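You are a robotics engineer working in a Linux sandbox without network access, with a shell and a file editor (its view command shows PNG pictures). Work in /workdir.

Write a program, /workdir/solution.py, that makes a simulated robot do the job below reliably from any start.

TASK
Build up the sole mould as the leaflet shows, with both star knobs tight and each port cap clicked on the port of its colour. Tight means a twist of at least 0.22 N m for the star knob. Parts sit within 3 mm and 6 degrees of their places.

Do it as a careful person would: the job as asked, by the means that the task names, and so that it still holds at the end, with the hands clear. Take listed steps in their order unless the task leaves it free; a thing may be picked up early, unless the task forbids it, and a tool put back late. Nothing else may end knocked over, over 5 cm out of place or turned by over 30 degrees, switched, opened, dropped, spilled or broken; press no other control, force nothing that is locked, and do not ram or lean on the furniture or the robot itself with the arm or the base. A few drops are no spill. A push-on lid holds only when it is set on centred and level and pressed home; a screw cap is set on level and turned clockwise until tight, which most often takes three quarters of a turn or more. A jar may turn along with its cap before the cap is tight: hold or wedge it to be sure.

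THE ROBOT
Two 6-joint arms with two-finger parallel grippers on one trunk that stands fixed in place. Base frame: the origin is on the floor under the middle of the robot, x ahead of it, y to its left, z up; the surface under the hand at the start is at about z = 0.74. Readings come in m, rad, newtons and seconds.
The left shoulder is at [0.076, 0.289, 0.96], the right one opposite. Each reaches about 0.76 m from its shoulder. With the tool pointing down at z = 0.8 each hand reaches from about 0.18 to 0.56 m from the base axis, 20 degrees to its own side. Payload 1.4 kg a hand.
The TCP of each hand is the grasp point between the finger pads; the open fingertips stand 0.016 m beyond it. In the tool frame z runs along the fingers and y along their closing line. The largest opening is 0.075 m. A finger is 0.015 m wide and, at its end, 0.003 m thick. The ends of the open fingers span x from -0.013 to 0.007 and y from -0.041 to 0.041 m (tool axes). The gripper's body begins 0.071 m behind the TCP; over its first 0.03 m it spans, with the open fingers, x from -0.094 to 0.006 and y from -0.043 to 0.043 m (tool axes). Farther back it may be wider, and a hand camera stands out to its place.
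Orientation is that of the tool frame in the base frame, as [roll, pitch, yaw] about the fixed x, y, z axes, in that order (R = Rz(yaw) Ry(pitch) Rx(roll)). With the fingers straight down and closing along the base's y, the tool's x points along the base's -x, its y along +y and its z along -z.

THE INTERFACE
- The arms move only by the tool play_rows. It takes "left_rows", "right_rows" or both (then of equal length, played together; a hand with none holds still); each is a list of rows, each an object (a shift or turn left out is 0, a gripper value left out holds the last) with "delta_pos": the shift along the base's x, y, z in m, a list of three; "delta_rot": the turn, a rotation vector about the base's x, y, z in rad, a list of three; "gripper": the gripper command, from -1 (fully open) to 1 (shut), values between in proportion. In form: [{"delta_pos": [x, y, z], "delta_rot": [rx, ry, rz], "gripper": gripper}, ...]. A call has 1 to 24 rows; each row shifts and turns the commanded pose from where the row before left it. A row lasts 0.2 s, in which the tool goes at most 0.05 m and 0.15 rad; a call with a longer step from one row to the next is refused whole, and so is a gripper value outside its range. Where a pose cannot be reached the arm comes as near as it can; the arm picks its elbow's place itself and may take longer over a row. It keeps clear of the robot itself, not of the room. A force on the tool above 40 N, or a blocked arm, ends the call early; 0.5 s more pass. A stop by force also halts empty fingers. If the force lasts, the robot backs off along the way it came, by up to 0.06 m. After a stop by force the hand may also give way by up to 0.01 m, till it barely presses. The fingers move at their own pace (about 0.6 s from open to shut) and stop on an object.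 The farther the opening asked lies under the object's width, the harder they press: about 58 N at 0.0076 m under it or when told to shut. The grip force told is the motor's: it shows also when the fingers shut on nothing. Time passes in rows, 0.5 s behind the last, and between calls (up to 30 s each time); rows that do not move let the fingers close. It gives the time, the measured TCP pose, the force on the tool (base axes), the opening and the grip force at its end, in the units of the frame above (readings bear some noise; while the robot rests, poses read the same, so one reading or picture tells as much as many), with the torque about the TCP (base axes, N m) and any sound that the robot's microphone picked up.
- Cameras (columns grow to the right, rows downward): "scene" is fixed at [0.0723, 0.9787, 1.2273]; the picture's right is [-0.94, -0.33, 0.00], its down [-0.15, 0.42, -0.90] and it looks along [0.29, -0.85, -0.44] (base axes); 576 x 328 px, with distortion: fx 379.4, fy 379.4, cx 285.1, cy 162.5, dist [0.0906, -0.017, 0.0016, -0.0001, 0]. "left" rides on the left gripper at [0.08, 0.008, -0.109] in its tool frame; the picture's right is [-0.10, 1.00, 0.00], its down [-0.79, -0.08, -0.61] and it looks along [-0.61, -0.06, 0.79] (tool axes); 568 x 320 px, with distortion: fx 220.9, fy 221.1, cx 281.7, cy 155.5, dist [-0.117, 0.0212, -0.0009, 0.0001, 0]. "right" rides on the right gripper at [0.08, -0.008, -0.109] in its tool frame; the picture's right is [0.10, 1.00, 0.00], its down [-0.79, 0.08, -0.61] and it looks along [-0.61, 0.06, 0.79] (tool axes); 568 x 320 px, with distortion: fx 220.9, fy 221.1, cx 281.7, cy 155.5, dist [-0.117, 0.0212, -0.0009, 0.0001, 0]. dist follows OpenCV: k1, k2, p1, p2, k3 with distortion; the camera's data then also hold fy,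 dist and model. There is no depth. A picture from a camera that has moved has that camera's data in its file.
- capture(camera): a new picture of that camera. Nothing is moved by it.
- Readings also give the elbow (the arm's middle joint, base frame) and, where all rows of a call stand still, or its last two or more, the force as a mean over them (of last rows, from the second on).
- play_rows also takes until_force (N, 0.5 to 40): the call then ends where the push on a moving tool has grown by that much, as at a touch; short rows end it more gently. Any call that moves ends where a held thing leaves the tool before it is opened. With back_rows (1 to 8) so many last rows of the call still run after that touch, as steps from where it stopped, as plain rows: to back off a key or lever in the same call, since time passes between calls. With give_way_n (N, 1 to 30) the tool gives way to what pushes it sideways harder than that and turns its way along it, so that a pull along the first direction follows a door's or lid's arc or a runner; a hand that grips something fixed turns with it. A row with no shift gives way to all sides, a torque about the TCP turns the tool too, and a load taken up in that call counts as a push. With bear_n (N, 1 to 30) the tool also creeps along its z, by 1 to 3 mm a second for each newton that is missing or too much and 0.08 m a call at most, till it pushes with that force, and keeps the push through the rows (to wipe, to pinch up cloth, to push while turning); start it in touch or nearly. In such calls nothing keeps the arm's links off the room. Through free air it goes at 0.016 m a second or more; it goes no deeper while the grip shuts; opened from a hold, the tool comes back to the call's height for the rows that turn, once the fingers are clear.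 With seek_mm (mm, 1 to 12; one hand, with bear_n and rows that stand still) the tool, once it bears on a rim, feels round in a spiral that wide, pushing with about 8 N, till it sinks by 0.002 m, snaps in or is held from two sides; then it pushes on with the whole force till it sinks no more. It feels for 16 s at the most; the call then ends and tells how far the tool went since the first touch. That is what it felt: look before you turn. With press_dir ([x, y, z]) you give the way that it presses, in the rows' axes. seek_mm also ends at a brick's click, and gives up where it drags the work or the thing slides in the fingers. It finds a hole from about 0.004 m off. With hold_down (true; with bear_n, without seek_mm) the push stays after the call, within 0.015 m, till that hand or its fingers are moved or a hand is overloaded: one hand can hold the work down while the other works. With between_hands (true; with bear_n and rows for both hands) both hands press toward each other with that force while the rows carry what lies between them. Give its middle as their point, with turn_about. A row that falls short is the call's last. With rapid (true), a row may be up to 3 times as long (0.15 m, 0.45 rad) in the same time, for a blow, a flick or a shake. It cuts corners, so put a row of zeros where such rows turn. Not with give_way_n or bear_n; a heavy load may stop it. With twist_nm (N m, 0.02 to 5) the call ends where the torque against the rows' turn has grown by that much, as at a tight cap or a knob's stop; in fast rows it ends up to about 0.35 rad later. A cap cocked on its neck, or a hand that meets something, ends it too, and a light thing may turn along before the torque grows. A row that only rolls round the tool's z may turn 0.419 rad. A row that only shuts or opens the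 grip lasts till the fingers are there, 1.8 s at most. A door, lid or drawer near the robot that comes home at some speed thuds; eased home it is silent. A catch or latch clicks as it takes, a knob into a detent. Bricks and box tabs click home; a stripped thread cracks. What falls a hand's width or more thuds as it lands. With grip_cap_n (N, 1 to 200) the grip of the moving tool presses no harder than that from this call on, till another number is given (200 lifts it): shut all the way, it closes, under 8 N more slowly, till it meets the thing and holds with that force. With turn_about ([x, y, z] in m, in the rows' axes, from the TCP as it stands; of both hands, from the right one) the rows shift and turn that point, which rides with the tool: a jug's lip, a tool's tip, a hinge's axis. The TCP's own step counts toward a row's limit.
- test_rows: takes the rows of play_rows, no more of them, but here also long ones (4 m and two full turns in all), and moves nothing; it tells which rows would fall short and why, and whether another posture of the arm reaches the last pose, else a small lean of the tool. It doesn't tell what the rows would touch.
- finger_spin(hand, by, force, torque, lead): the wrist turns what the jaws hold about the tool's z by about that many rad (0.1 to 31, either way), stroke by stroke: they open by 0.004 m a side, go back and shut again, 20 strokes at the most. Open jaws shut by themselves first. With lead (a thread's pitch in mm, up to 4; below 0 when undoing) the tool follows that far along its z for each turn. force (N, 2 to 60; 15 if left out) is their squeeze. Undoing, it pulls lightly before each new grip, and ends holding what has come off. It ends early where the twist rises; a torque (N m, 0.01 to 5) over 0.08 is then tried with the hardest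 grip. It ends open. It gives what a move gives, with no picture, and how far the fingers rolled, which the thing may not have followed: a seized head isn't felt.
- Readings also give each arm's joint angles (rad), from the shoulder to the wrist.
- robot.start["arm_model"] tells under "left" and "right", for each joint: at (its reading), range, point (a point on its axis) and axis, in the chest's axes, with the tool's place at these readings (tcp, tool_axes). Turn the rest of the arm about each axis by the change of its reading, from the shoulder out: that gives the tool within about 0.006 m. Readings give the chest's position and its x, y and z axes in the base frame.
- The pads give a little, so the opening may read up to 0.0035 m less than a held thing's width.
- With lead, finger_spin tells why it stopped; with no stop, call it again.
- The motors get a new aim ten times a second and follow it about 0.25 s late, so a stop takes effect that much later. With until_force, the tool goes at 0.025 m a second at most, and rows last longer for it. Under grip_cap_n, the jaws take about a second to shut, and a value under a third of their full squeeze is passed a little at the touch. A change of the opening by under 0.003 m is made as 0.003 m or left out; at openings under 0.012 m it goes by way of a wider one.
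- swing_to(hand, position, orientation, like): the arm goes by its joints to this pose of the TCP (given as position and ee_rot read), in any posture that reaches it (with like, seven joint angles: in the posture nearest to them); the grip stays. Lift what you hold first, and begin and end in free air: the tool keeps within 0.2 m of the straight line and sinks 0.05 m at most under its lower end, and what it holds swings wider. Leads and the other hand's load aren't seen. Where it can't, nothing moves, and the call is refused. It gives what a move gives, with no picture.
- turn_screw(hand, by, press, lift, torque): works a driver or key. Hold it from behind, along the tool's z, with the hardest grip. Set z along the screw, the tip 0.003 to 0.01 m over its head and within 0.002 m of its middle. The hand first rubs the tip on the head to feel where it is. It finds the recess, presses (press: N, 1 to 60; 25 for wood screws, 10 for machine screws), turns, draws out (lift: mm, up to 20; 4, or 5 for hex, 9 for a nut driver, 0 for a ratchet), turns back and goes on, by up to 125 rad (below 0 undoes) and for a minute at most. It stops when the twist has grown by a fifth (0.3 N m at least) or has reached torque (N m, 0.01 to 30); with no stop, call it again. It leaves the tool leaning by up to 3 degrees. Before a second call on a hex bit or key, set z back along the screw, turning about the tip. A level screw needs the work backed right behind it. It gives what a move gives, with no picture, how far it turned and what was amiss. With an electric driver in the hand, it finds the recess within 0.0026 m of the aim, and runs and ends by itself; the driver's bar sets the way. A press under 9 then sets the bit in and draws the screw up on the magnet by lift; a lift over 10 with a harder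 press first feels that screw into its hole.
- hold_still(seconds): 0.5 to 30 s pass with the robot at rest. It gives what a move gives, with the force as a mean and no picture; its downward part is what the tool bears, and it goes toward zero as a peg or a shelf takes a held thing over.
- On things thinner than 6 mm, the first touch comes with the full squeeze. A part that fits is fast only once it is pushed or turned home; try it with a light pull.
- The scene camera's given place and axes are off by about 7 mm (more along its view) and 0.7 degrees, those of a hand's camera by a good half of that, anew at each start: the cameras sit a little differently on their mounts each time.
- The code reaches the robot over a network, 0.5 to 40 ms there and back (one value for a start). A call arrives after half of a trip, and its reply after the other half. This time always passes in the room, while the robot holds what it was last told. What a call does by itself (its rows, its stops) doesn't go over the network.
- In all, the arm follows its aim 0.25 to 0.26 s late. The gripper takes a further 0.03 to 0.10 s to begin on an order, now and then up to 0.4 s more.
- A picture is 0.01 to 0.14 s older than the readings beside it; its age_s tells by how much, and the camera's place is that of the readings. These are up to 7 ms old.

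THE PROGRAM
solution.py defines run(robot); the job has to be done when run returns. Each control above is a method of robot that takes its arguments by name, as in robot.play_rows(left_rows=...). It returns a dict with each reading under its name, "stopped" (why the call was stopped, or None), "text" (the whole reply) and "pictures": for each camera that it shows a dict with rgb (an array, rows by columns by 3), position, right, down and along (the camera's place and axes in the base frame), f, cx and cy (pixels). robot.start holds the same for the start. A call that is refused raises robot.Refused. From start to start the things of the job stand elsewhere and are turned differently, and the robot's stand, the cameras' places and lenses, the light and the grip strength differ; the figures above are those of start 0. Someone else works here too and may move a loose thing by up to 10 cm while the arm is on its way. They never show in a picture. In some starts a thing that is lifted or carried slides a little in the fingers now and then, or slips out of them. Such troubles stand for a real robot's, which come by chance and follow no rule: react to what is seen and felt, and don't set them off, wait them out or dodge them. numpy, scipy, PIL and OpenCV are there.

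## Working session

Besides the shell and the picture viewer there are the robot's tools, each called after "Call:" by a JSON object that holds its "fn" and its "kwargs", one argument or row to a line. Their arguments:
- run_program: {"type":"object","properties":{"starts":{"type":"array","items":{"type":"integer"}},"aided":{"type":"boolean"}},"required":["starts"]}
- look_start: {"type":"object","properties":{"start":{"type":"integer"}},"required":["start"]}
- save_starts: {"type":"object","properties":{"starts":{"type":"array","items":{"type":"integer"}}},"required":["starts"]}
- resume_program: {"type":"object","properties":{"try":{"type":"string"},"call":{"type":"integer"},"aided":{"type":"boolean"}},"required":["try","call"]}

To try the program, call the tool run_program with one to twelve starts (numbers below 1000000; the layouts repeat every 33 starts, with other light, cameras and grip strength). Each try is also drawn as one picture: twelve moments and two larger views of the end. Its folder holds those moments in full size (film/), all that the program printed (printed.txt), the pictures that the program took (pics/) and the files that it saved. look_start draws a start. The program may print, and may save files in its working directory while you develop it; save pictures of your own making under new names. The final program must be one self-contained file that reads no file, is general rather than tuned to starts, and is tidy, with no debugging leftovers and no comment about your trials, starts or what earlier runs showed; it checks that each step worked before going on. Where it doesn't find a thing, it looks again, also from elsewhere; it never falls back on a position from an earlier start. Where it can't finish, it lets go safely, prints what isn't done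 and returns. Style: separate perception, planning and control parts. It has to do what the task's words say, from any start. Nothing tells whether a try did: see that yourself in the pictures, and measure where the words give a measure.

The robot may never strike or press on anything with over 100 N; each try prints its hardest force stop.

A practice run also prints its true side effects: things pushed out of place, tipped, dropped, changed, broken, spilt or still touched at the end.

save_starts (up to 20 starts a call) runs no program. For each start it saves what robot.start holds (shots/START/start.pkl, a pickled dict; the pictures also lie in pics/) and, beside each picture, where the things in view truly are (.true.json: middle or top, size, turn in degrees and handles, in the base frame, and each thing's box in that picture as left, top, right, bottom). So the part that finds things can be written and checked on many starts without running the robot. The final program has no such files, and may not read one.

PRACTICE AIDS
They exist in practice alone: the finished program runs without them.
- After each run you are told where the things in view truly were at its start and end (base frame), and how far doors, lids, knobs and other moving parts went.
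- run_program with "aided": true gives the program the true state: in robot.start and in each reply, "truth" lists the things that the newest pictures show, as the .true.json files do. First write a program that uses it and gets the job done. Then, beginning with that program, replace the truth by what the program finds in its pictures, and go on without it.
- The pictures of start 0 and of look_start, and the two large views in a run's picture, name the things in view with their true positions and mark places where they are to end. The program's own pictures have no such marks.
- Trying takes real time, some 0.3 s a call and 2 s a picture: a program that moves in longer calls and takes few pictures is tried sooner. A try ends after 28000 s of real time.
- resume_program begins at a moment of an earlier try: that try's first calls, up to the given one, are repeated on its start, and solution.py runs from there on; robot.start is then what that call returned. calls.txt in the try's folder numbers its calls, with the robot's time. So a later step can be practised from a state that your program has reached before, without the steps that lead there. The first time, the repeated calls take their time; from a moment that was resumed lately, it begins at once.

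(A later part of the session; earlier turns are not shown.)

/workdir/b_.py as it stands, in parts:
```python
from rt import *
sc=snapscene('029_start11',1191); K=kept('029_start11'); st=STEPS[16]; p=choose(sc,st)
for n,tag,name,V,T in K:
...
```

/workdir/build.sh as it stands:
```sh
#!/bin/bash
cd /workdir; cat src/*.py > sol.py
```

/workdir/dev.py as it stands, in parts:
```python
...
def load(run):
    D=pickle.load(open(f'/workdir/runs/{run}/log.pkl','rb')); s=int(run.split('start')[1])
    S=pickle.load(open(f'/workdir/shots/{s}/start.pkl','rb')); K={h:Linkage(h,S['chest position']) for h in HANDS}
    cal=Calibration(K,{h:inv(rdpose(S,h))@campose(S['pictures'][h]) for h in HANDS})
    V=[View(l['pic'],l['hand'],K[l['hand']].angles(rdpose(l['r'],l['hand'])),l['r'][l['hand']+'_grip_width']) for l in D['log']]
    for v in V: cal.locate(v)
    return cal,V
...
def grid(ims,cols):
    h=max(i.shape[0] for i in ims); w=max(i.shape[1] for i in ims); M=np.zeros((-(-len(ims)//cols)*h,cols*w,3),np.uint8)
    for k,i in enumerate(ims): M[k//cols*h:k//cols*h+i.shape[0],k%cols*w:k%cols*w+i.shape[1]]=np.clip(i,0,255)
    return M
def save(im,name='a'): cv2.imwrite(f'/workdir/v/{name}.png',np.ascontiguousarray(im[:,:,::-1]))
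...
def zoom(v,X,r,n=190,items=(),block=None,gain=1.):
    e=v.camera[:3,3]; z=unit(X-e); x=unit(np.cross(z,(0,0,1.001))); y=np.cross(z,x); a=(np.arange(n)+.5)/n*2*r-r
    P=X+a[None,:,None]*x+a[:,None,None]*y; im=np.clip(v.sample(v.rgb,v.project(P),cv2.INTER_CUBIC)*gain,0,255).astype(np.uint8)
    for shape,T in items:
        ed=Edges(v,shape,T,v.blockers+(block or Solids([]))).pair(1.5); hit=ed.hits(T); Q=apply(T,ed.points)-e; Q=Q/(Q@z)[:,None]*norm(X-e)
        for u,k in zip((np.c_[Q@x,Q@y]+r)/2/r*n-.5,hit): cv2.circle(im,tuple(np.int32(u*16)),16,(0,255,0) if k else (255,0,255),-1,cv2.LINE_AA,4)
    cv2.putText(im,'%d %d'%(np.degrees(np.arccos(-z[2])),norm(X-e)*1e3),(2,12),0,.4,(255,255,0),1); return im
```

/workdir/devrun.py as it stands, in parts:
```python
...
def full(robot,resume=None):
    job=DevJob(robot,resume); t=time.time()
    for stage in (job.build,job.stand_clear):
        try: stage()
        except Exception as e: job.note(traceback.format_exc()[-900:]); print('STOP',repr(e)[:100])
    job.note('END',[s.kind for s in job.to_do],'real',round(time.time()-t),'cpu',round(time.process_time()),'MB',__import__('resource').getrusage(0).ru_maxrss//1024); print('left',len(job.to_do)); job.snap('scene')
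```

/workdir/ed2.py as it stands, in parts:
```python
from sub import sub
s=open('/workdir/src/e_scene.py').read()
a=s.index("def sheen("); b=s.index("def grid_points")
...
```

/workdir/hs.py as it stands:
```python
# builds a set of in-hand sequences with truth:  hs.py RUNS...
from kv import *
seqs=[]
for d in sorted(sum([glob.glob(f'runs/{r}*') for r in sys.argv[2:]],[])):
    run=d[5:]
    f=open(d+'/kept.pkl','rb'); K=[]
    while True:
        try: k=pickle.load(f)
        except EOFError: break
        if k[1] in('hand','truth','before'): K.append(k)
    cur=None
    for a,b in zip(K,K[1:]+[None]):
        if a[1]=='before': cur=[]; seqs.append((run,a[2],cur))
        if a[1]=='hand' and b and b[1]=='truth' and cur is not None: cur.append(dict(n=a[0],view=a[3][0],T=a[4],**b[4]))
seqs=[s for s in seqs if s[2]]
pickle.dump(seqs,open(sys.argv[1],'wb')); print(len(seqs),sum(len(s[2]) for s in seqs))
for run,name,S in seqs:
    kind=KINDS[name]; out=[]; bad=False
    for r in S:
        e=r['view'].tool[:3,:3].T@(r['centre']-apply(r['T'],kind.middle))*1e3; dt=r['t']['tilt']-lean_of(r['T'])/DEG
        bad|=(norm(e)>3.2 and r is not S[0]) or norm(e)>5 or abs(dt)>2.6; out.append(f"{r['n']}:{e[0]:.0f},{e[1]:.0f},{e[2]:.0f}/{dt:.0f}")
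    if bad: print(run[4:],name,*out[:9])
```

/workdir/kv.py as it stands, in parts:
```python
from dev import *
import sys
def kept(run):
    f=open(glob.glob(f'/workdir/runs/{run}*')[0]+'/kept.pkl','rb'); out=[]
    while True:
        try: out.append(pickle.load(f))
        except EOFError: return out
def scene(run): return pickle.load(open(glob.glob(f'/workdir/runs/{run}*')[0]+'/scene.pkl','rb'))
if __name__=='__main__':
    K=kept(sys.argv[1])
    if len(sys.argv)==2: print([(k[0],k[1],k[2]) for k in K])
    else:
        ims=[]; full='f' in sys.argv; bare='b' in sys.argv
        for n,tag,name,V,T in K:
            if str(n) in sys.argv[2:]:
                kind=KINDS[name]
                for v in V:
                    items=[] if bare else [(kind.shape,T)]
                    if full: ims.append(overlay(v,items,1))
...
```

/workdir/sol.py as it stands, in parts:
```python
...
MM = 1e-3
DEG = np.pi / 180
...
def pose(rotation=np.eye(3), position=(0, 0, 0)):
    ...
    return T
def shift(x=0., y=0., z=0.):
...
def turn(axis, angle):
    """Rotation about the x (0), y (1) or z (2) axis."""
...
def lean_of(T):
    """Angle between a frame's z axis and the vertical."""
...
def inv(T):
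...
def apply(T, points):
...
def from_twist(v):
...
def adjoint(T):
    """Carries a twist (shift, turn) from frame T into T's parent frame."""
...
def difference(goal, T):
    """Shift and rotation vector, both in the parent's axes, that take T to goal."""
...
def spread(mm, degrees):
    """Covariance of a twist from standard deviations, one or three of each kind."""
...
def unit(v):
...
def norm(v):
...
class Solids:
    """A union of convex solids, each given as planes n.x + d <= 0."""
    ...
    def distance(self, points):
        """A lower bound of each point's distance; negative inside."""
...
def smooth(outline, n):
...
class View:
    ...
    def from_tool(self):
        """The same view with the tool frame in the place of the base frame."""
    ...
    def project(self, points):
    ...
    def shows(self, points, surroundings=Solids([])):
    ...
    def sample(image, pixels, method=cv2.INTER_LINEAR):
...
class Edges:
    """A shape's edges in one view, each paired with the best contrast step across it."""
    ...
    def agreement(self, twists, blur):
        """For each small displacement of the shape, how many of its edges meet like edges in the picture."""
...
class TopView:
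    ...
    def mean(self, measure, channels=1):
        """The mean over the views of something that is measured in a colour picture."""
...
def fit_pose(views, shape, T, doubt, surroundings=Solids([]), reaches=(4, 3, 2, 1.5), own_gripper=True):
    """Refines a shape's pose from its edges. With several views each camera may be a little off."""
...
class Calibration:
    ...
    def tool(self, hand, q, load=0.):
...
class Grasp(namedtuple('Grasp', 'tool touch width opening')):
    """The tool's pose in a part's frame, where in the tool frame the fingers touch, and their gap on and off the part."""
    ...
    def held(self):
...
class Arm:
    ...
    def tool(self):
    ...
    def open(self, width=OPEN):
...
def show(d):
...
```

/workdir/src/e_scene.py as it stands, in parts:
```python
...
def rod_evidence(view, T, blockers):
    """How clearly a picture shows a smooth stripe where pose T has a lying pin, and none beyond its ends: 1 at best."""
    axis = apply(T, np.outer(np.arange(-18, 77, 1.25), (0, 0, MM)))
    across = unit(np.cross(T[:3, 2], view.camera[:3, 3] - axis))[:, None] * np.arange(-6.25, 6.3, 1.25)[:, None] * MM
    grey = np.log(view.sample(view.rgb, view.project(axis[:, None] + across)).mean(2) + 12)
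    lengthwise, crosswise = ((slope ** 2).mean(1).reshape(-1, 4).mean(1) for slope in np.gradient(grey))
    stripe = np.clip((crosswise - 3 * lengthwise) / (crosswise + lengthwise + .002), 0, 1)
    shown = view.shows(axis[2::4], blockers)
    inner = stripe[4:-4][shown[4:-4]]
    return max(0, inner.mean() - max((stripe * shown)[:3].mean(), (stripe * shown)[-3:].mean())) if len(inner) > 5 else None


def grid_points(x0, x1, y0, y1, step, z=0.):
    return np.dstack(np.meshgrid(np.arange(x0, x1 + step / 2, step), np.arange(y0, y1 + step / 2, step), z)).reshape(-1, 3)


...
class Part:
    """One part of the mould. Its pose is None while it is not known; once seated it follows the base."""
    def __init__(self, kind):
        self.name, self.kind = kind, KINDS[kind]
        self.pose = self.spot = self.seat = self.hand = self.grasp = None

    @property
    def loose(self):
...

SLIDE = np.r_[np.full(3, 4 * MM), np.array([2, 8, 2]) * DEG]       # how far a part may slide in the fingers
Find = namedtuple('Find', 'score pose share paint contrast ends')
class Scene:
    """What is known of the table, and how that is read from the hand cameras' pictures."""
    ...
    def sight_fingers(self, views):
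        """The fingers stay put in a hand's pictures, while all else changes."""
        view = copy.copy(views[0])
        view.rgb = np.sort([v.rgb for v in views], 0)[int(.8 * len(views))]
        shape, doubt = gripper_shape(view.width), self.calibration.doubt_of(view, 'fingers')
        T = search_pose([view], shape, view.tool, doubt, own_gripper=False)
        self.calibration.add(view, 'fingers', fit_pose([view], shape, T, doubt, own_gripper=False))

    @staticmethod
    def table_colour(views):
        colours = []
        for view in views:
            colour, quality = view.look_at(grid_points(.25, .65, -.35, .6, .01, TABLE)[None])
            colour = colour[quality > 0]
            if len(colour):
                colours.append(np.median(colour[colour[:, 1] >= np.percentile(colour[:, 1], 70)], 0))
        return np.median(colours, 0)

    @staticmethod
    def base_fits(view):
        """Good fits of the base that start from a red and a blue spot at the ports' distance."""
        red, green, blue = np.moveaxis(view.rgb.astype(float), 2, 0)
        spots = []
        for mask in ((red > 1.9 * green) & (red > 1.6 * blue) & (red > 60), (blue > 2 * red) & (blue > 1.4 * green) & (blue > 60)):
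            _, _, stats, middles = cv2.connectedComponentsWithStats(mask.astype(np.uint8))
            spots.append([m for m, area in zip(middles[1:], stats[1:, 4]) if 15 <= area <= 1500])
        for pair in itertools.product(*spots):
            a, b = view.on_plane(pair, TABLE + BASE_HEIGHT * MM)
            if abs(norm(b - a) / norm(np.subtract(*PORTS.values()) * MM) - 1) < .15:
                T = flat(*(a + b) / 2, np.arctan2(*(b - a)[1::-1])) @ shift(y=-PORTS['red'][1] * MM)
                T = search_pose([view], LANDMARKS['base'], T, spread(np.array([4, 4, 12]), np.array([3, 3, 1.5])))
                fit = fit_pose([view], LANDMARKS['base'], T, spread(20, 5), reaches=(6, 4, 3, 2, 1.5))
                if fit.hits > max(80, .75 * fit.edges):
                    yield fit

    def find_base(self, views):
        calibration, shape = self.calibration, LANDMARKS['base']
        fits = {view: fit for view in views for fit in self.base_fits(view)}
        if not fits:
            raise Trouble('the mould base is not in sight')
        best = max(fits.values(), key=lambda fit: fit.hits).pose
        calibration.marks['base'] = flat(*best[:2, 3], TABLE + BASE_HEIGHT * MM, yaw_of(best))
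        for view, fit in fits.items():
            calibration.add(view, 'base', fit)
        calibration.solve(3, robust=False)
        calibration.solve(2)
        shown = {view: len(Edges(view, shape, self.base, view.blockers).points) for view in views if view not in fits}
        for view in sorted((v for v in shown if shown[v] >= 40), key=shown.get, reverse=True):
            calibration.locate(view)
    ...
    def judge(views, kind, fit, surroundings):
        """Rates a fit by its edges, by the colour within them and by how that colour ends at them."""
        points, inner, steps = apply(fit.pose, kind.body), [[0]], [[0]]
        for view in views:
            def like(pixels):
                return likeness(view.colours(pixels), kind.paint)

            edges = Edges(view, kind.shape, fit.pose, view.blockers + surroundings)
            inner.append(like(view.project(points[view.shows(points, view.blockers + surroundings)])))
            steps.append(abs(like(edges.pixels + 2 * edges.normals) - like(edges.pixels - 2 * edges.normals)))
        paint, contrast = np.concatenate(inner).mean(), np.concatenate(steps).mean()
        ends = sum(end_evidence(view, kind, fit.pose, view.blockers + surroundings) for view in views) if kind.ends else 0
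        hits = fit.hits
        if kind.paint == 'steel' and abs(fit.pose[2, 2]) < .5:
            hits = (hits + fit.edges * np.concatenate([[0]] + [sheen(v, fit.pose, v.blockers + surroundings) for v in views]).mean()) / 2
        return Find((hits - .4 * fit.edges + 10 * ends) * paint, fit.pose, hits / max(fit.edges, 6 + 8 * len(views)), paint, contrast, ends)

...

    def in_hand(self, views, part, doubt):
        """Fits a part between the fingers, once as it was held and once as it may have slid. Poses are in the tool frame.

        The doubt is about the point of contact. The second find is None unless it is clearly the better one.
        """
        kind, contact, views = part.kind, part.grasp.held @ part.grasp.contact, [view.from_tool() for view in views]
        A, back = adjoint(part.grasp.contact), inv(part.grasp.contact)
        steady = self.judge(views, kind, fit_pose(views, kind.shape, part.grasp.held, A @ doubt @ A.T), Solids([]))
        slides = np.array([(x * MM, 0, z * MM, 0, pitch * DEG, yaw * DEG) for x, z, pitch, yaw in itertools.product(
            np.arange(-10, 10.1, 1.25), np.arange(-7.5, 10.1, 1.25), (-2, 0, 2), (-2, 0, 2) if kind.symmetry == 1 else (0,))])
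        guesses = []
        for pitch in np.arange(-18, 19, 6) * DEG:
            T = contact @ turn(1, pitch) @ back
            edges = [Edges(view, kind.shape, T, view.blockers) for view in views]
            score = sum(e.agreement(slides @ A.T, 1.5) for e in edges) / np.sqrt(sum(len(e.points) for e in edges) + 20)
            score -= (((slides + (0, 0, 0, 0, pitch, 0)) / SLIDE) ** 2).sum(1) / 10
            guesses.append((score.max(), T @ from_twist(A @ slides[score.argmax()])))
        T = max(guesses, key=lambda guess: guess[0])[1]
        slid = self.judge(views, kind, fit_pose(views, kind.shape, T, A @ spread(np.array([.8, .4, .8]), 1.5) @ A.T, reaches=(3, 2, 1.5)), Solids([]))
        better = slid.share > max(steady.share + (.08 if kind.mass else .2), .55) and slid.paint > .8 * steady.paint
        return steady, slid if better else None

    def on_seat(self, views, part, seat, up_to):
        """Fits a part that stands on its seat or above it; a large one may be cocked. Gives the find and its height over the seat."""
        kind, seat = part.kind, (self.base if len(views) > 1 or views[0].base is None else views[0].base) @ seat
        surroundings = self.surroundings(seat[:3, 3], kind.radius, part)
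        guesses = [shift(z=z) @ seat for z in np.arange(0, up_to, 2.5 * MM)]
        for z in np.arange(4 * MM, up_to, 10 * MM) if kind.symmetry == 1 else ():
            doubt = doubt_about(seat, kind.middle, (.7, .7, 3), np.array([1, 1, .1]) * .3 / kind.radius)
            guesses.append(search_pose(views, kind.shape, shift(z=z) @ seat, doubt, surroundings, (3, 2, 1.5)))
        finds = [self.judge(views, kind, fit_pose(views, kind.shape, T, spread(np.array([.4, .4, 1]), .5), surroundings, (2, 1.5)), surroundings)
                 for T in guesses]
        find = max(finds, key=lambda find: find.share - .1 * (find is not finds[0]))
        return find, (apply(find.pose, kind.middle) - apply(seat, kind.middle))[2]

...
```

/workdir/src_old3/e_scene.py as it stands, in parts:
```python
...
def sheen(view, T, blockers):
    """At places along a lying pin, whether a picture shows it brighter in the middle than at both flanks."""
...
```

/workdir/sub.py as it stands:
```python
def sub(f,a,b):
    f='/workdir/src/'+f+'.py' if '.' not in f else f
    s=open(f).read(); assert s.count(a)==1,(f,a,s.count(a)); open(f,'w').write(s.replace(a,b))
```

View /workdir/v/a.png

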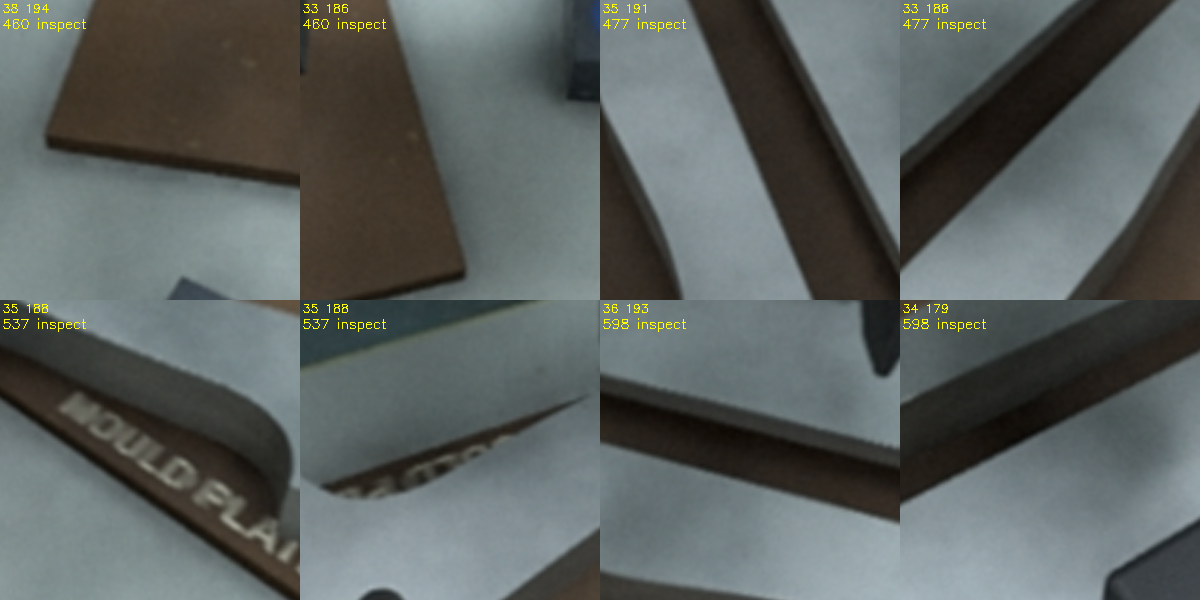

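```bash
cd /workdir && cat > ed3.py <<'E'
from sub import sub
sub('e_scene','''            hits = (hits + fit.edges * np.concatenate([[0]] + [sheen(v, fit.pose, v.blockers + surroundings) for v in views]).mean()) / 2
''','''            rods = [rod for view in views for rod in rod_evidence(view, fit.pose, view.blockers + surroundings)]
            hits = .35 * hits + .75 * fit.edges * np.mean(rods or [0])
''')
sub('e_scene','''    return max(0, inner.mean() - max((stripe * shown)[:3].mean(), (stripe * shown)[-3:].mean())) if len(inner) > 5 else None
''','''    if len(inner) > 5:
        yield max(0, inner.mean() - max((stripe * shown)[:3].mean(), (stripe * shown)[-3:].mean()))
''')
s=open('/workdir/src/e_scene.py').read()
a=s.index("    def in_hand("); b=s.index("    def on_seat(")
s=s[:a]+'''    @staticmethod
    def slides(part, down):
        """The twists about the point of contact by which a held part may have slid: along its weight, or any way if it is heavy."""
        kind, grasp = part.kind, part.grasp
        moves = [unit(way * (1, 0, 1)) * length * MM for way in (down, part.down) for length in np.arange(-5, 25.1, 1.25)]
        moves += list(np.roll(grid_points(-7.5, 10, -10, 10, 1.25), -1, 1) * MM) if kind.mass else []
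        pads = np.roll(grid_points(0, 15, -5, 5, 5), -1, 1) * MM
        moves = [move for move in moves if kind.shape.solids.distance(apply(grasp.tool, pads - move)).min() < MM]
        turns = list(itertools.product((0,), (-2, 0, 2), (-2, 0, 2) if kind.symmetry == 1 else (0,)))
        return np.array([np.r_[move, np.array(angles) * DEG] for move in moves + [np.zeros(3)] for angles in turns])

    def in_hand(self, views, part, doubt):
        """Fits a part between the fingers, once as it was held and once as it may have slid. Poses are in the tool frame.

        The doubt is about the point of contact. The second find is None unless it is clearly the better one.
        """
        kind, contact, slides = part.kind, part.grasp.held @ part.grasp.contact, self.slides(part, -views[0].tool[2, :3])
        A, back, views = adjoint(part.grasp.contact), inv(part.grasp.contact), [view.from_tool() for view in views]
        steady = self.judge(views, kind, fit_pose(views, kind.shape, part.grasp.held, A @ doubt @ A.T), Solids([]))
        guesses = []
        for pitch in np.arange(-18, 19, 6) * DEG if kind.symmetry == 1 else (0,):
            T = contact @ turn(1, pitch) @ back
            edges = [Edges(view, kind.shape, T, view.blockers) for view in views]
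            twists = np.c_[slides[:, :3] @ turn(1, pitch)[:3, :3], slides[:, 3:]] @ A.T
            score = sum(e.agreement(twists, 1.5) for e in edges) / np.sqrt(sum(len(e.points) for e in edges) + 20)
            score -= (((slides + (0, 0, 0, 0, pitch, 0)) / SLIDE) ** 2).sum(1) / 10
            guesses.append((score.max(), T @ from_twist(twists[score.argmax()])))
        T = max(guesses, key=lambda guess: guess[0])[1]
        slid = self.judge(views, kind, fit_pose(views, kind.shape, T, A @ spread(np.array([.8, .4, .8]), 1.5) @ A.T, reaches=(3, 2, 1.5)), Solids([]))
        better = slid.share > max(steady.share + (.08 if kind.mass else .2), .55) and slid.paint > .8 * steady.paint
        return steady, slid if better else None

'''+s[b:]
open('/workdir/src/e_scene.py','w').write(s)
sub('e_scene',"SLIDE = np.r_[np.full(3, 4 * MM),","SLIDE = np.r_[np.full(3, 8 * MM),")
sub('e_scene',"        self.pose = self.spot = self.seat = self.hand = self.grasp = None\n","        self.pose = self.spot = self.seat = self.hand = self.grasp = None\n        self.down = None        # the way of its weight in the tool frame when it was last seen held\n")
E
python ed3.py; ./build.sh; python hs.py hs2.pkl 029 | cut -c1-200 | head -40
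cat > y3.py <<'E'
from kv import *
S=pickle.load(open(sys.argv[1],'rb')); sc=Scene(None,[]); t=time.time(); n=0
for run,name,R in S:
    if len(sys.argv)>2 and name not in sys.argv[2:]: continue
    p=Part(name); kind=p.kind; p.grasp=Grasp(*R[0]['g0']); out=[]; bad=False; p.down=-R[0]['view'].tool[2,:3]
    for k,r in enumerate(R):
        v=r['view']; mm,dg=r['doubt'] or ((.5,.3,.5),(.5,1,1)); n+=1
        st,sl=sc.in_hand([v],p,spread(np.array(mm),np.array(dg))); tag=''
        if sl:
            tag='?'
            if k+1<len(R) and not kind.mass: st,sl=sc.in_hand([v,R[k+1]['view']],p,spread(np.array(mm),np.array(dg)))
            if sl: tag='!'+str(show(difference(sl.pose@p.grasp.contact,p.grasp.held@p.grasp.contact))[[0,2,4]].round().astype(int))+f'{st.share:.1f}>{sl.share:.1f} '
        f=sl or st; p.grasp=p.grasp._replace(tool=inv(f.pose)); T=v.tool@f.pose; p.down=-v.tool[2,:3]
        e=v.tool[:3,:3].T@(r['centre']-apply(T,kind.middle))*1e3; dt=r['t']['tilt']-lean_of(T)/DEG
        bad|=(norm(e)>4 and k>0) or norm(e)>5 or abs(dt)>3.6 or '!' in tag; out.append(f"{r['n']}{tag}:{e[0]:.0f},{e[1]:.0f},{e[2]:.0f}/{dt:.0f}")
    if bad: print(run[4:],name,*out[:6])
print((time.time()-t)/n)
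E
python y3.py hs2.pkl | cut -c1-220
```

```text
163 590
start10 pin 525:2,0,1/-1 529:0,-0,-1/0 538:2,1,-7/1
start11 pin 363:0,1,-0/0 367:-0,-1,-0/-0 370:-1,-1,0/1 387:-2,-0,-4/-0 403:-3,-1,-4/-0
start11 sprue 708:4,1,-4/-3 719:5,-3,-11/1
start11 red cap 1255:-0,1,0/-3 1259:-1,-1,-0/-4
start11 red cap 1285:-1,1,-2/1 1288:-0,-1,-3/-1 1291:1,-1,-3/1 1302:1,-1,-2/1 1326:1,-0,-2/0 1339:1,-1,-2/1 1352:1,-1,-2/1 1363:2,-0,-2/1 1388:2,-1,-2/1
start11 red cap 1550:-2,1,-8/-3 1554:-0,-1,-0/3 1557:0,0,-1/3 1583:0,-0,-0/2 1608:-0,-1,-0/1 1620:-0,-1,-0/2 1632:-0,-1,1/1 1644:-0,-0,0/1 1656:-0,-1,1/1
start12 red cap 1343:3,1,-2/-0 1347:-4,1,-0/-0
start12 red cap 1378:2,-2,-7/-2 1382:1,-1,-1/1 1386:1,-1,-0/2
start12 blue cap 1437:3,-0,-3/-1 1442:2,-1,-1/0 1450:4,1,-1/0
start13 pin 451:1,-1,1/-1 455:-1,0,-0/0 463:-2,2,-6/-5 479:-2,2,-8/2 497:-3,-0,-6/9 513:-4,2,-6/9 529:-3,2,-6/9 545:-3,1,-6/8 554:-4,-1,-2/10
start13 pin 777:0,-0,0/-0 783:1,-1,0/0 791:2,-0,-6/1
start19 pin 449:11,-1,17/-0 454:9,1,18/0 458:10,0,17/1 466:3,0,19/11
start20 inner ring 622:2,-1,0/-0 632:10,7,1/-1 636:-1,1,-1/-1
start20 inner ring 662:0,0,0/-1 669:12,5,2/0 674:11,5,0/0
start7 pin 479:3,-3,-2/-2 487:1,0,-6/2 496:2,2,-8/0 509:2,-1,-1/0 522:2,-0,-2/-0 534:4,-1,-2/-0 546:2,-0,-1/-0 558:3,-1,-2/-0 570:2,0,-2/0
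start7 red cap 1307:2,-0,-1/-0 1317:3,-2,-6/1 1324:4,-2,-9/-7
start8 pin 475:2,1,-1/-1 482:1,-1,-2/0 489:3,-1,-7/1 502:0,0,-1/-0
start8 plate 794:0,-6,-1/0 797:3,0,-0/0 801:-1,0,-1/0 812:1,0,-1/-0
start8 collar 969:0,1,-0/-0 974:-1,3,-1/-0 977:-0,1,-2/0
start8 knob 1078:-6,1,-9/1 1081:1,1,-1/3 1084:1,0,-1/3
start8 red cap 1401:-11,1,-5/0 1405:-2,1,1/1
start8 red cap 1433:-1,-0,1/-3 1438:2,0,-1/3 1441:2,0,-1/3 1452:2,1,-1/1 1465:2,0,-1/2 1478:2,1,-0/0 1489:2,2,-1/1 1502:2,0,-0/0
start8 blue cap 1592:-0,-2,0/-0 1596:1,1,-2/1 1599:1,2,-2/1
start10 pin 525:2,0,1/-1 529:0,-0,-1/0 538:2,1,-7/1
start10 sprue 843:1,2,1/-0 849:-0,0,-0/0 858![-1  2  1]0.8>1.0 :0,1,-1/1 869:-0,-1,-2/-0
start11 pin 363:0,1,-0/0 367:-0,-1,-0/-0 370:-1,-1,0/1 387:-2,-0,-4/-0 403:-3,-0,-4/-0
start11 sprue 708?:4,1,-4/-2 719![-2  4  2]0.7>1.0 :5,-3,-10/2
start11 red cap 1255:-0,1,0/-3 1259:-1,-1,-0/-4
start11 red cap 1550?:-1,1,-8/1 1554:0,-1,-0/0 1557:0,-0,-1/0 1583:0,-1,-0/-0 1608:0,-1,-1/-1 1620:0,-1,-1/-0
start11 blue cap 2186:0,-1,0/0 2190![-4  5 -1]0.4>0.9 :4,0,-4/-0 2193:4,-0,-4/0
start12 sprue 875:0,-3,1/-0 880:0,-0,-1/-0 883![-1  1  0]0.7>0.9 :1,-1,-2/-0
start12 red cap 1343:3,1,-2/-0 1347![-2  2  2]0.4>1.0 :-2,1,-2/1
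start12 red cap 1378![ 0 -4 -2]0.2>0.9 :-1,-2,-4/-2 1382:-1,-1,1/-1 1386:-1,-1,2/-2
start12 blue cap 1437:3,-0,-3/-1 1442:2,-1,-1/0 1450![-2  2  2]0.4>0.6 :6,1,-4/-1
start13 pin 451:1,-1,1/-1 455:-1,0,-0/0 463:-2,2,-3/1 479:-0,2,-4/-0 497:0,-0,-4/0 513:-1,2,-4/0
start13 pin 777:0,-0,0/-0 783:1,-1,0/0 791:2,-0,-6/1
start13 sprue 1134:1,1,-1/1 1139?:1,-0,-1/1 1143![-1  2  0]0.7>0.9 :2,0,-3/0
start19 pin 449:11,-1,17/-0 454:9,1,18/0 458:10,0,17/1 466:3,0,19/11
start20 pin 512:-0,-0,1/-1 517:-0,0,1/0 525![0 1 3]0.4>0.6 :-0,0,-4/-3
start20 inner ring 622:2,-1,0/-0 632:10,7,1/-1 636:-1,1,-1/-1
start20 inner ring 662:0,0,0/-1 669![ 0  0 -3]0.6>0.7 :12,5,2/0 674:11,5,0/0
start7 pin 479:3,-3,-2/-2 487?:1,1,-5/0 496:2,2,-8/0 509:2,-1,-1/0 522:2,-0,-2/-0 534:4,-1,-2/-0
start7 red cap 1307:2,-0,-1/-0 1317:3,-2,-6/1 1324![-1  1  2]0.6>0.8 :3,-2,-6/0
start8 pin 475:2,1,-1/-1 482:1,-1,-2/0 489:3,-1,-7/1 502:0,0,-1/-0
start8 plate 794:0,-6,-1/0 797:3,0,-0/0 801:-1,0,-1/0 812:1,0,-1/-0
start8 knob 1078:-8,2,-10/2 1081![-1 -2  0]0.3>0.7 :1,1,-0/2 1084:1,0,-0/2
start8 red cap 1401![ 0 -1  2]0.8>1.0 :-10,1,-5/-0 1405:-1,1,0/1
0.0317454382524652
```

```bash
cd /workdir && cat > y9.py <<'E'
from kv import *
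S=pickle.load(open('hs2.pkl','rb')); sc=Scene(None,[]); ims=[]
for run,name,R in S:
    if run=='029_start19' and name=='pin':
        for r in R[:3]:
            p=Part(name); p.grasp=Grasp(*R[0]['g0']); v=r['view']; p.down=-R[0]['view'].tool[2,:3]; T=v.tool@p.grasp.held
            out=[]
            for dz in np.arange(0,26,2.5):
                U=shift(z=-dz*MM)@T; f=sc.judge([v],p.kind,fit_pose([v],p.kind.shape,U,spread(.6,1.5),reaches=(3,2,1.5)),Solids([])); e=Edges(v,p.kind.shape,U,v.blockers)
                out.append(f'{dz:.0f}:{f.share:.2f}/{len(e.points)}/{e.agreement(np.zeros((1,6)),1.5)[0]:.0f}')
            print(*out, len(sc.slides(p,p.down)))
            ims+=[zoom(v,apply(T,p.kind.middle),.06,300,[]),zoom(v,apply(T,p.kind.middle),.06,300,[(p.kind.shape,T)]),zoom(v,apply(T,p.kind.middle),.06,300,[(p.kind.shape,shift(z=-.02)@T)])]
save(grid(ims,3))
E
python y9.py
```

```text
0:0.52/32/12 2:0.54/34/11 5:0.54/36/11 8:0.62/38/11 10:0.55/40/11 12:0.51/40/11 15:0.65/42/14 18:0.62/44/16 20:0.62/46/15 22:0.53/46/11 25:0.45/48/13 153
0:0.48/32/4 2:0.37/34/4 5:0.30/36/4 8:0.36/38/4 10:0.38/40/5 12:0.39/40/4 15:0.30/43/5 18:0.47/45/8 20:0.49/47/9 22:0.43/49/4 25:0.31/49/4 153
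0:0.54/32/7 2:0.46/34/5 5:0.44/36/4 8:0.46/38/3 10:0.53/41/4 12:0.56/42/5 15:0.66/43/5 18:0.58/45/8 20:0.55/47/8 22:0.57/49/5 25:0.45/50/5 153
```

View /workdir/v/a.png

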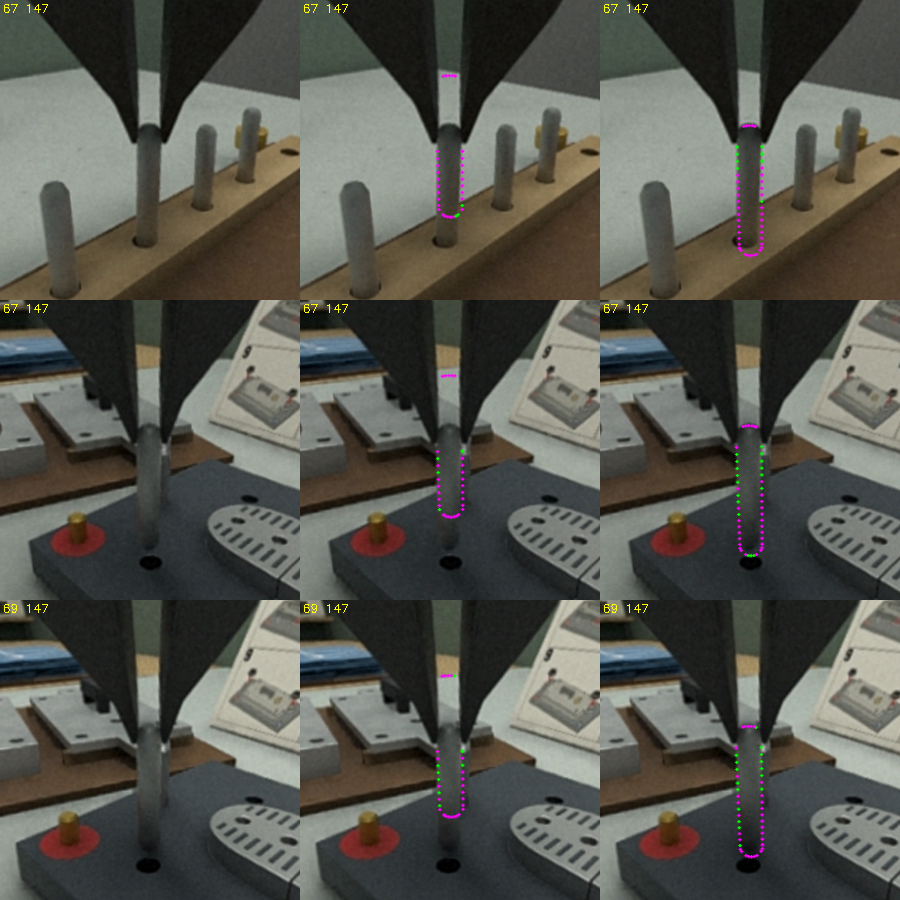

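```bash
cd /workdir && cat > y9.py <<'E'
from kv import *
S=pickle.load(open('hs2.pkl','rb')); rows=[]; lab=[]
for run,name,R in S:
    if name=='pin':
        for r in R[:2]:
            v=r['view']; T=r['T']
            s=np.arange(-32,75,.5); axis=apply(T,np.outer(s,(0,0,MM))); across=unit(np.cross(T[:3,2],v.camera[:3,3]-axis))[:,None]*np.linspace(-2,2,5)[:,None]*MM
            im=v.sample(v.rgb,v.project(axis[:,None]+across)).transpose(1,0,2).astype(float); g=np.log(im.mean(0)+12); E=np.r_[0,0,norm(g[4:]-g[:-4]),0,0]
            im=np.repeat(im.mean(0)[None],4,0)*1.3
            e=np.repeat(np.clip(E/.5,0,1)[None,:,None]*255,3,2).repeat(4,0)
            b=np.concatenate([im,np.zeros((4,4,3)),e],1); b[3:,[64,180,64+218,180+218]]=(255,0,0)
            if run=='029_start19': b[:,214:218]=(0,255,0)
            rows.append(b)
M=np.vstack(rows); save(cv2.resize(np.clip(M,0,255).astype(np.uint8),None,fx=3,fy=3,interpolation=cv2.INTER_NEAREST)); print(len(rows))
E
python y9.py
```

```text
64
```

View /workdir/v/a.png

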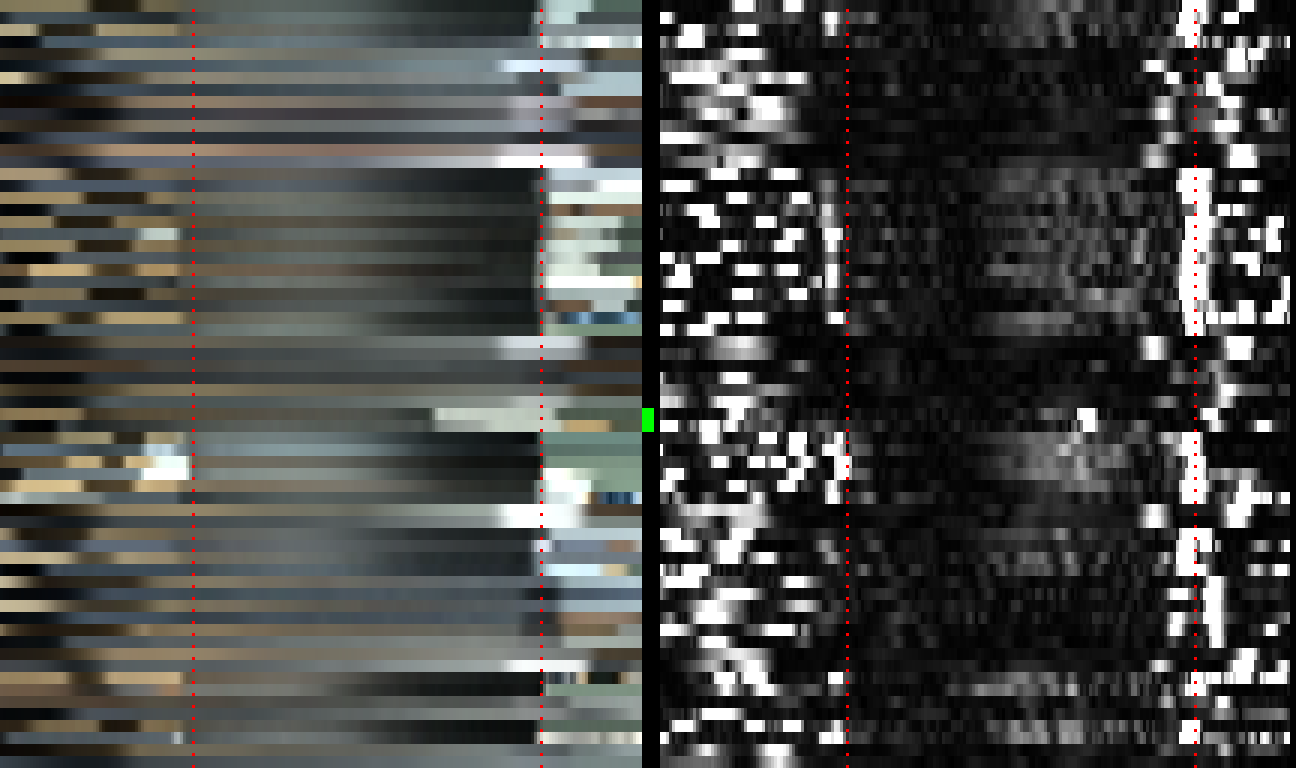

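```bash
cd /workdir && cat > y9.py <<'E'
from kv import *
S=pickle.load(open('hs2.pkl','rb')); sc=Scene(None,[]); ims=[]
want={('029_start11',2190),('029_start11',719),('029_start12',1450),('029_start7',1324),('029_start7',496),('029_start12',1378)}
for run,name,R in S:
    for k,r in enumerate(R):
        if (run,r['n']) in want:
            kind=KINDS[name]; v=r['view']; T=r['T']; m=apply(T,kind.middle); T0=v.tool@Grasp(*r['g0']).held
            rad=max(.025,kind.radius*1.4)
            ims+=[zoom(v,m,rad,200,[(kind.shape,U)]) for U in (T0,T,shift(*(r['centre']-m))@T)]
            cv2.putText(ims[-3],f"{run[9:]} {r['n']}",(2,28),0,.45,(255,255,0),1)
save(grid(ims,6))
E
python y9.py
```

```text
(no output)
```

View /workdir/v/a.png

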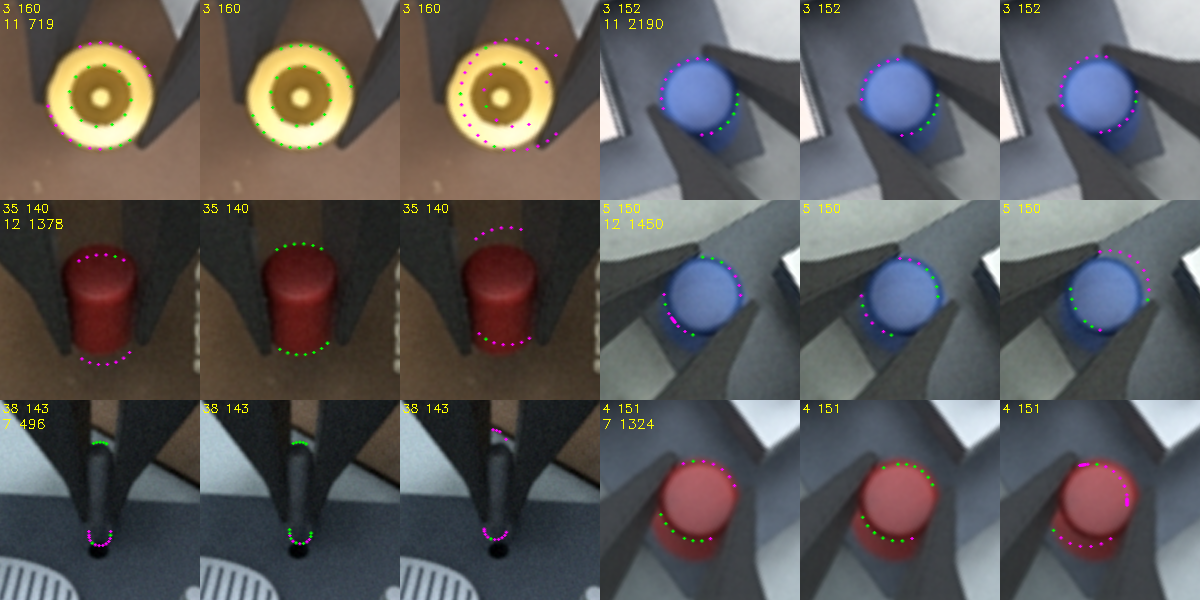

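```bash
cd /workdir && cat > ed4.py <<'E'
from sub import sub
sub('e_scene','''def grid_points(''','''def barrel_is_broken(view, T):
    """Whether a picture shows a sharp step along the barrel of a pin in pose T; a true barrel is smooth."""
    eye = apply(inv(T), view.camera[:3, 3])
    margin = 6 + 5 * min(3, abs(eye[2] - 29 * MM) / norm(eye[:2]))
    axis = apply(T, np.outer(np.arange(margin, 58 - margin, .5), (0, 0, MM)))
    across = unit(np.cross(T[:3, 2], view.camera[:3, 3] - axis))[:, None] * np.linspace(-1.5, 1.5, 5)[:, None] * MM
    colours = np.log(view.sample(view.rgb, view.project(axis[:, None] + across)).mean(1) + 12)
    shown = view.shows(axis, view.blockers)
    return (norm(colours[4:] - colours[:-4]) * shown[4:] * shown[:-4]).max() > .4


def grid_points(''')
s=open('/workdir/src/e_scene.py').read()
a=s.index("    @staticmethod\n    def slides("); b=s.index("    def on_seat(")
s=s[:a]+'''    @staticmethod
    def slides(part, view):
        """The twists about the point of contact by which a held part may be seen to have slid: along its weight, or any way if it is heavy."""
        kind, grasp = part.kind, part.grasp
        ray = unit(grasp.touch - (inv(view.tool) @ view.camera)[:3, 3])
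        moves = [unit(way * (1, 0, 1)) * length * MM for way in (-view.tool[2, :3], part.down) for length in np.arange(-5, 25.1, 1.25)]
        moves = [move for move in moves if norm(np.cross(move, ray)) > max(1.5 * MM, .3 * norm(move))]
        moves += list(np.roll(grid_points(-7.5, 10, -10, 10, 1.25), -1, 1) * MM) if kind.mass else []
        pads = np.roll(grid_points(0, 15, -5, 5, 5), -1, 1) * MM
        moves = [move for move in moves if kind.shape.solids.distance(apply(grasp.tool, pads - move)).min() < MM]
        turns = list(itertools.product((0,), (-2, 0, 2), (-2, 0, 2) if kind.symmetry == 1 else (0,)))
        return np.array([np.r_[move, np.array(angles) * DEG] for move in moves + [np.zeros(3)] for angles in turns])

    def in_hand(self, views, part, doubt):
        """Fits a part between the fingers, once as it was held and once as it may have slid. Poses are in the tool frame.

        The doubt is about the point of contact. The second find is None unless it is clearly the better one.
        """
        kind, contact, slides = part.kind, part.grasp.held @ part.grasp.contact, self.slides(part, views[0])
        A, back, views = adjoint(part.grasp.contact), inv(part.grasp.contact), [view.from_tool() for view in views]

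        def broken(T):
            return part.name == 'pin' and all(barrel_is_broken(view, T) for view in views)

        steady = self.judge(views, kind, fit_pose(views, kind.shape, part.grasp.held, A @ doubt @ A.T), Solids([]))
        guesses, refuted = [], broken(steady.pose)
        for pitch in np.arange(-18, 19, 6) * DEG if kind.symmetry == 1 else (0,):
            T = contact @ turn(1, pitch) @ back
            edges = [Edges(view, kind.shape, T, view.blockers) for view in views]
            twists = np.c_[slides[:, :3] @ turn(1, pitch)[:3, :3], slides[:, 3:]] @ A.T
            score = sum(e.agreement(twists, 1.5) for e in edges) / np.sqrt(sum(len(e.points) for e in edges) + 20)
            score -= (((slides + (0, 0, 0, 0, pitch, 0)) / SLIDE) ** 2).sum(1) / 10 * (not refuted)
            guesses += [(score[k], T @ from_twist(twists[k])) for k in np.argsort(-score)[:40]]
        T = next((T for _, T in sorted(guesses, key=lambda guess: -guess[0]) if not broken(T)), None)
        if T is None:
            return steady, None
        slid = self.judge(views, kind, fit_pose(views, kind.shape, T, A @ spread(np.array([.8, .4, .8]), 1.5) @ A.T, reaches=(3, 2, 1.5)), Solids([]))
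        better = slid.share > max(steady.share + (.08 if kind.mass else .2), .55) and slid.paint > .8 * steady.paint
        return steady, slid if better or refuted and slid.share > .4 else None

'''+s[b:]
open('/workdir/src/e_scene.py','w').write(s)
sub('e_scene',"SLIDE = np.r_[np.full(3, 8 * MM),","SLIDE = np.r_[np.full(3, 6 * MM),")
E
python ed4.py; ./build.sh; python y3.py hs2.pkl | grep '[!?]' | cut -c1-220;  python y3.py hs1.pkl | grep '[!?]' | cut -c1-220
```

```text
start11 red cap 1550?:-1,1,-8/1 1554:0,-1,-0/0 1557:0,-0,-1/0 1583:0,-1,-0/-0 1608:0,-1,-1/-1 1620:0,-1,-1/-0
start12 red cap 1343:3,1,-2/-0 1347![-1  0  3]0.4>1.0 :-3,1,0/2
start12 red cap 1378![ 0 -4 -2]0.2>0.9 :-1,-2,-4/-2 1382:-1,-1,1/-1 1386:-1,-1,2/-2
start12 blue cap 1437:3,-0,-3/-1 1442:2,-1,-1/0 1450![-1  0  2]0.4>0.6 :4,1,-1/-1
start19 pin 449![11 15 -3]0.5>0.8 :1,-1,1/-2 454:-1,1,2/-2 458:-0,-0,1/-2 466:-6,0,4/14
start20 inner ring 662:0,0,0/-1 669![ 0  0 -3]0.6>0.7 :12,5,2/0 674:11,5,0/0
start7 pin 479:3,-3,-2/-2 487?:1,1,-5/0 496:2,2,-8/0 509:2,-1,-1/0 522:2,-0,-2/-0 534:4,-1,-2/-0
start8 knob 1078:-8,2,-10/2 1081![-1 -2  0]0.3>0.7 :1,1,-0/2 1084:1,0,-0/2
start10 red cap 961:-2,1,1/-2 964![0 0 3]0.6>0.8 :2,-3,-1/0
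start11 outer ring 364:1,-2,-1/-0 367:-0,0,-1/1 369:0,-1,-0/1 379![ 0 -1  6]0.7>0.8 :-0,-1,1/-2 389:1,-1,1/-1 399:1,-1,0/-1
start13 pin 370:2,-0,-0/0 374:2,-1,-0/-1 376:2,-1,-0/-0 389![1 0 2]0.5>0.9 :0,0,-1/-2
start13 inner ring 460:-0,-0,-2/-1 463:-2,1,1/0 465![-1  2 -2]0.7>1.0 :-0,0,-2/-1
start14 inner ring 445:-1,3,-1/-0 448:-1,-0,-1/0 450:-1,1,-0/0 470![  3   4 -16]0.3>0.7 :1,-0,-2/2
start14 collar 675![-1 -4  4]0.1>0.8 :-1,-1,3/-3 677:-3,-1,3/-0 679:-2,0,1/-0 690:-2,-1,2/-2 701:-2,0,2/-2 711:-2,0,1/-2
start7 inner ring 447:-0,2,-1/-1 450![6 3 0]0.2>0.8 :0,-1,-1/1 452:1,-1,-1/1 463:-1,-0,-1/1 475:1,0,-1/0 486:1,-1,-1/1
start8 heel 70![-1 -3  0]0.6>0.9 :-0,-1,2/0 72:1,0,0/0 74:0,-0,-0/-0
start8 toe 205:1,-0,-1/-0 207![ 1  0 10]0.4>0.9 :2,1,0/-1 209:0,1,-1/-1
start8 pin 410![ 2  2 -1]0.8>1.0 :1,0,-2/1 413:0,0,-2/-1 415:0,1,-1/-2
start8 inner ring 479:-1,-4,-1/-1 481:1,1,-1/0 483:1,1,-1/0 508![ 1  0 -9]0.5>0.9 :2,0,-1/-1
start9 pin 334:-2,-1,-3/-2 337:-1,0,-2/0 339![-1 -1  1]0.4>0.6 :2,0,-2/1
```

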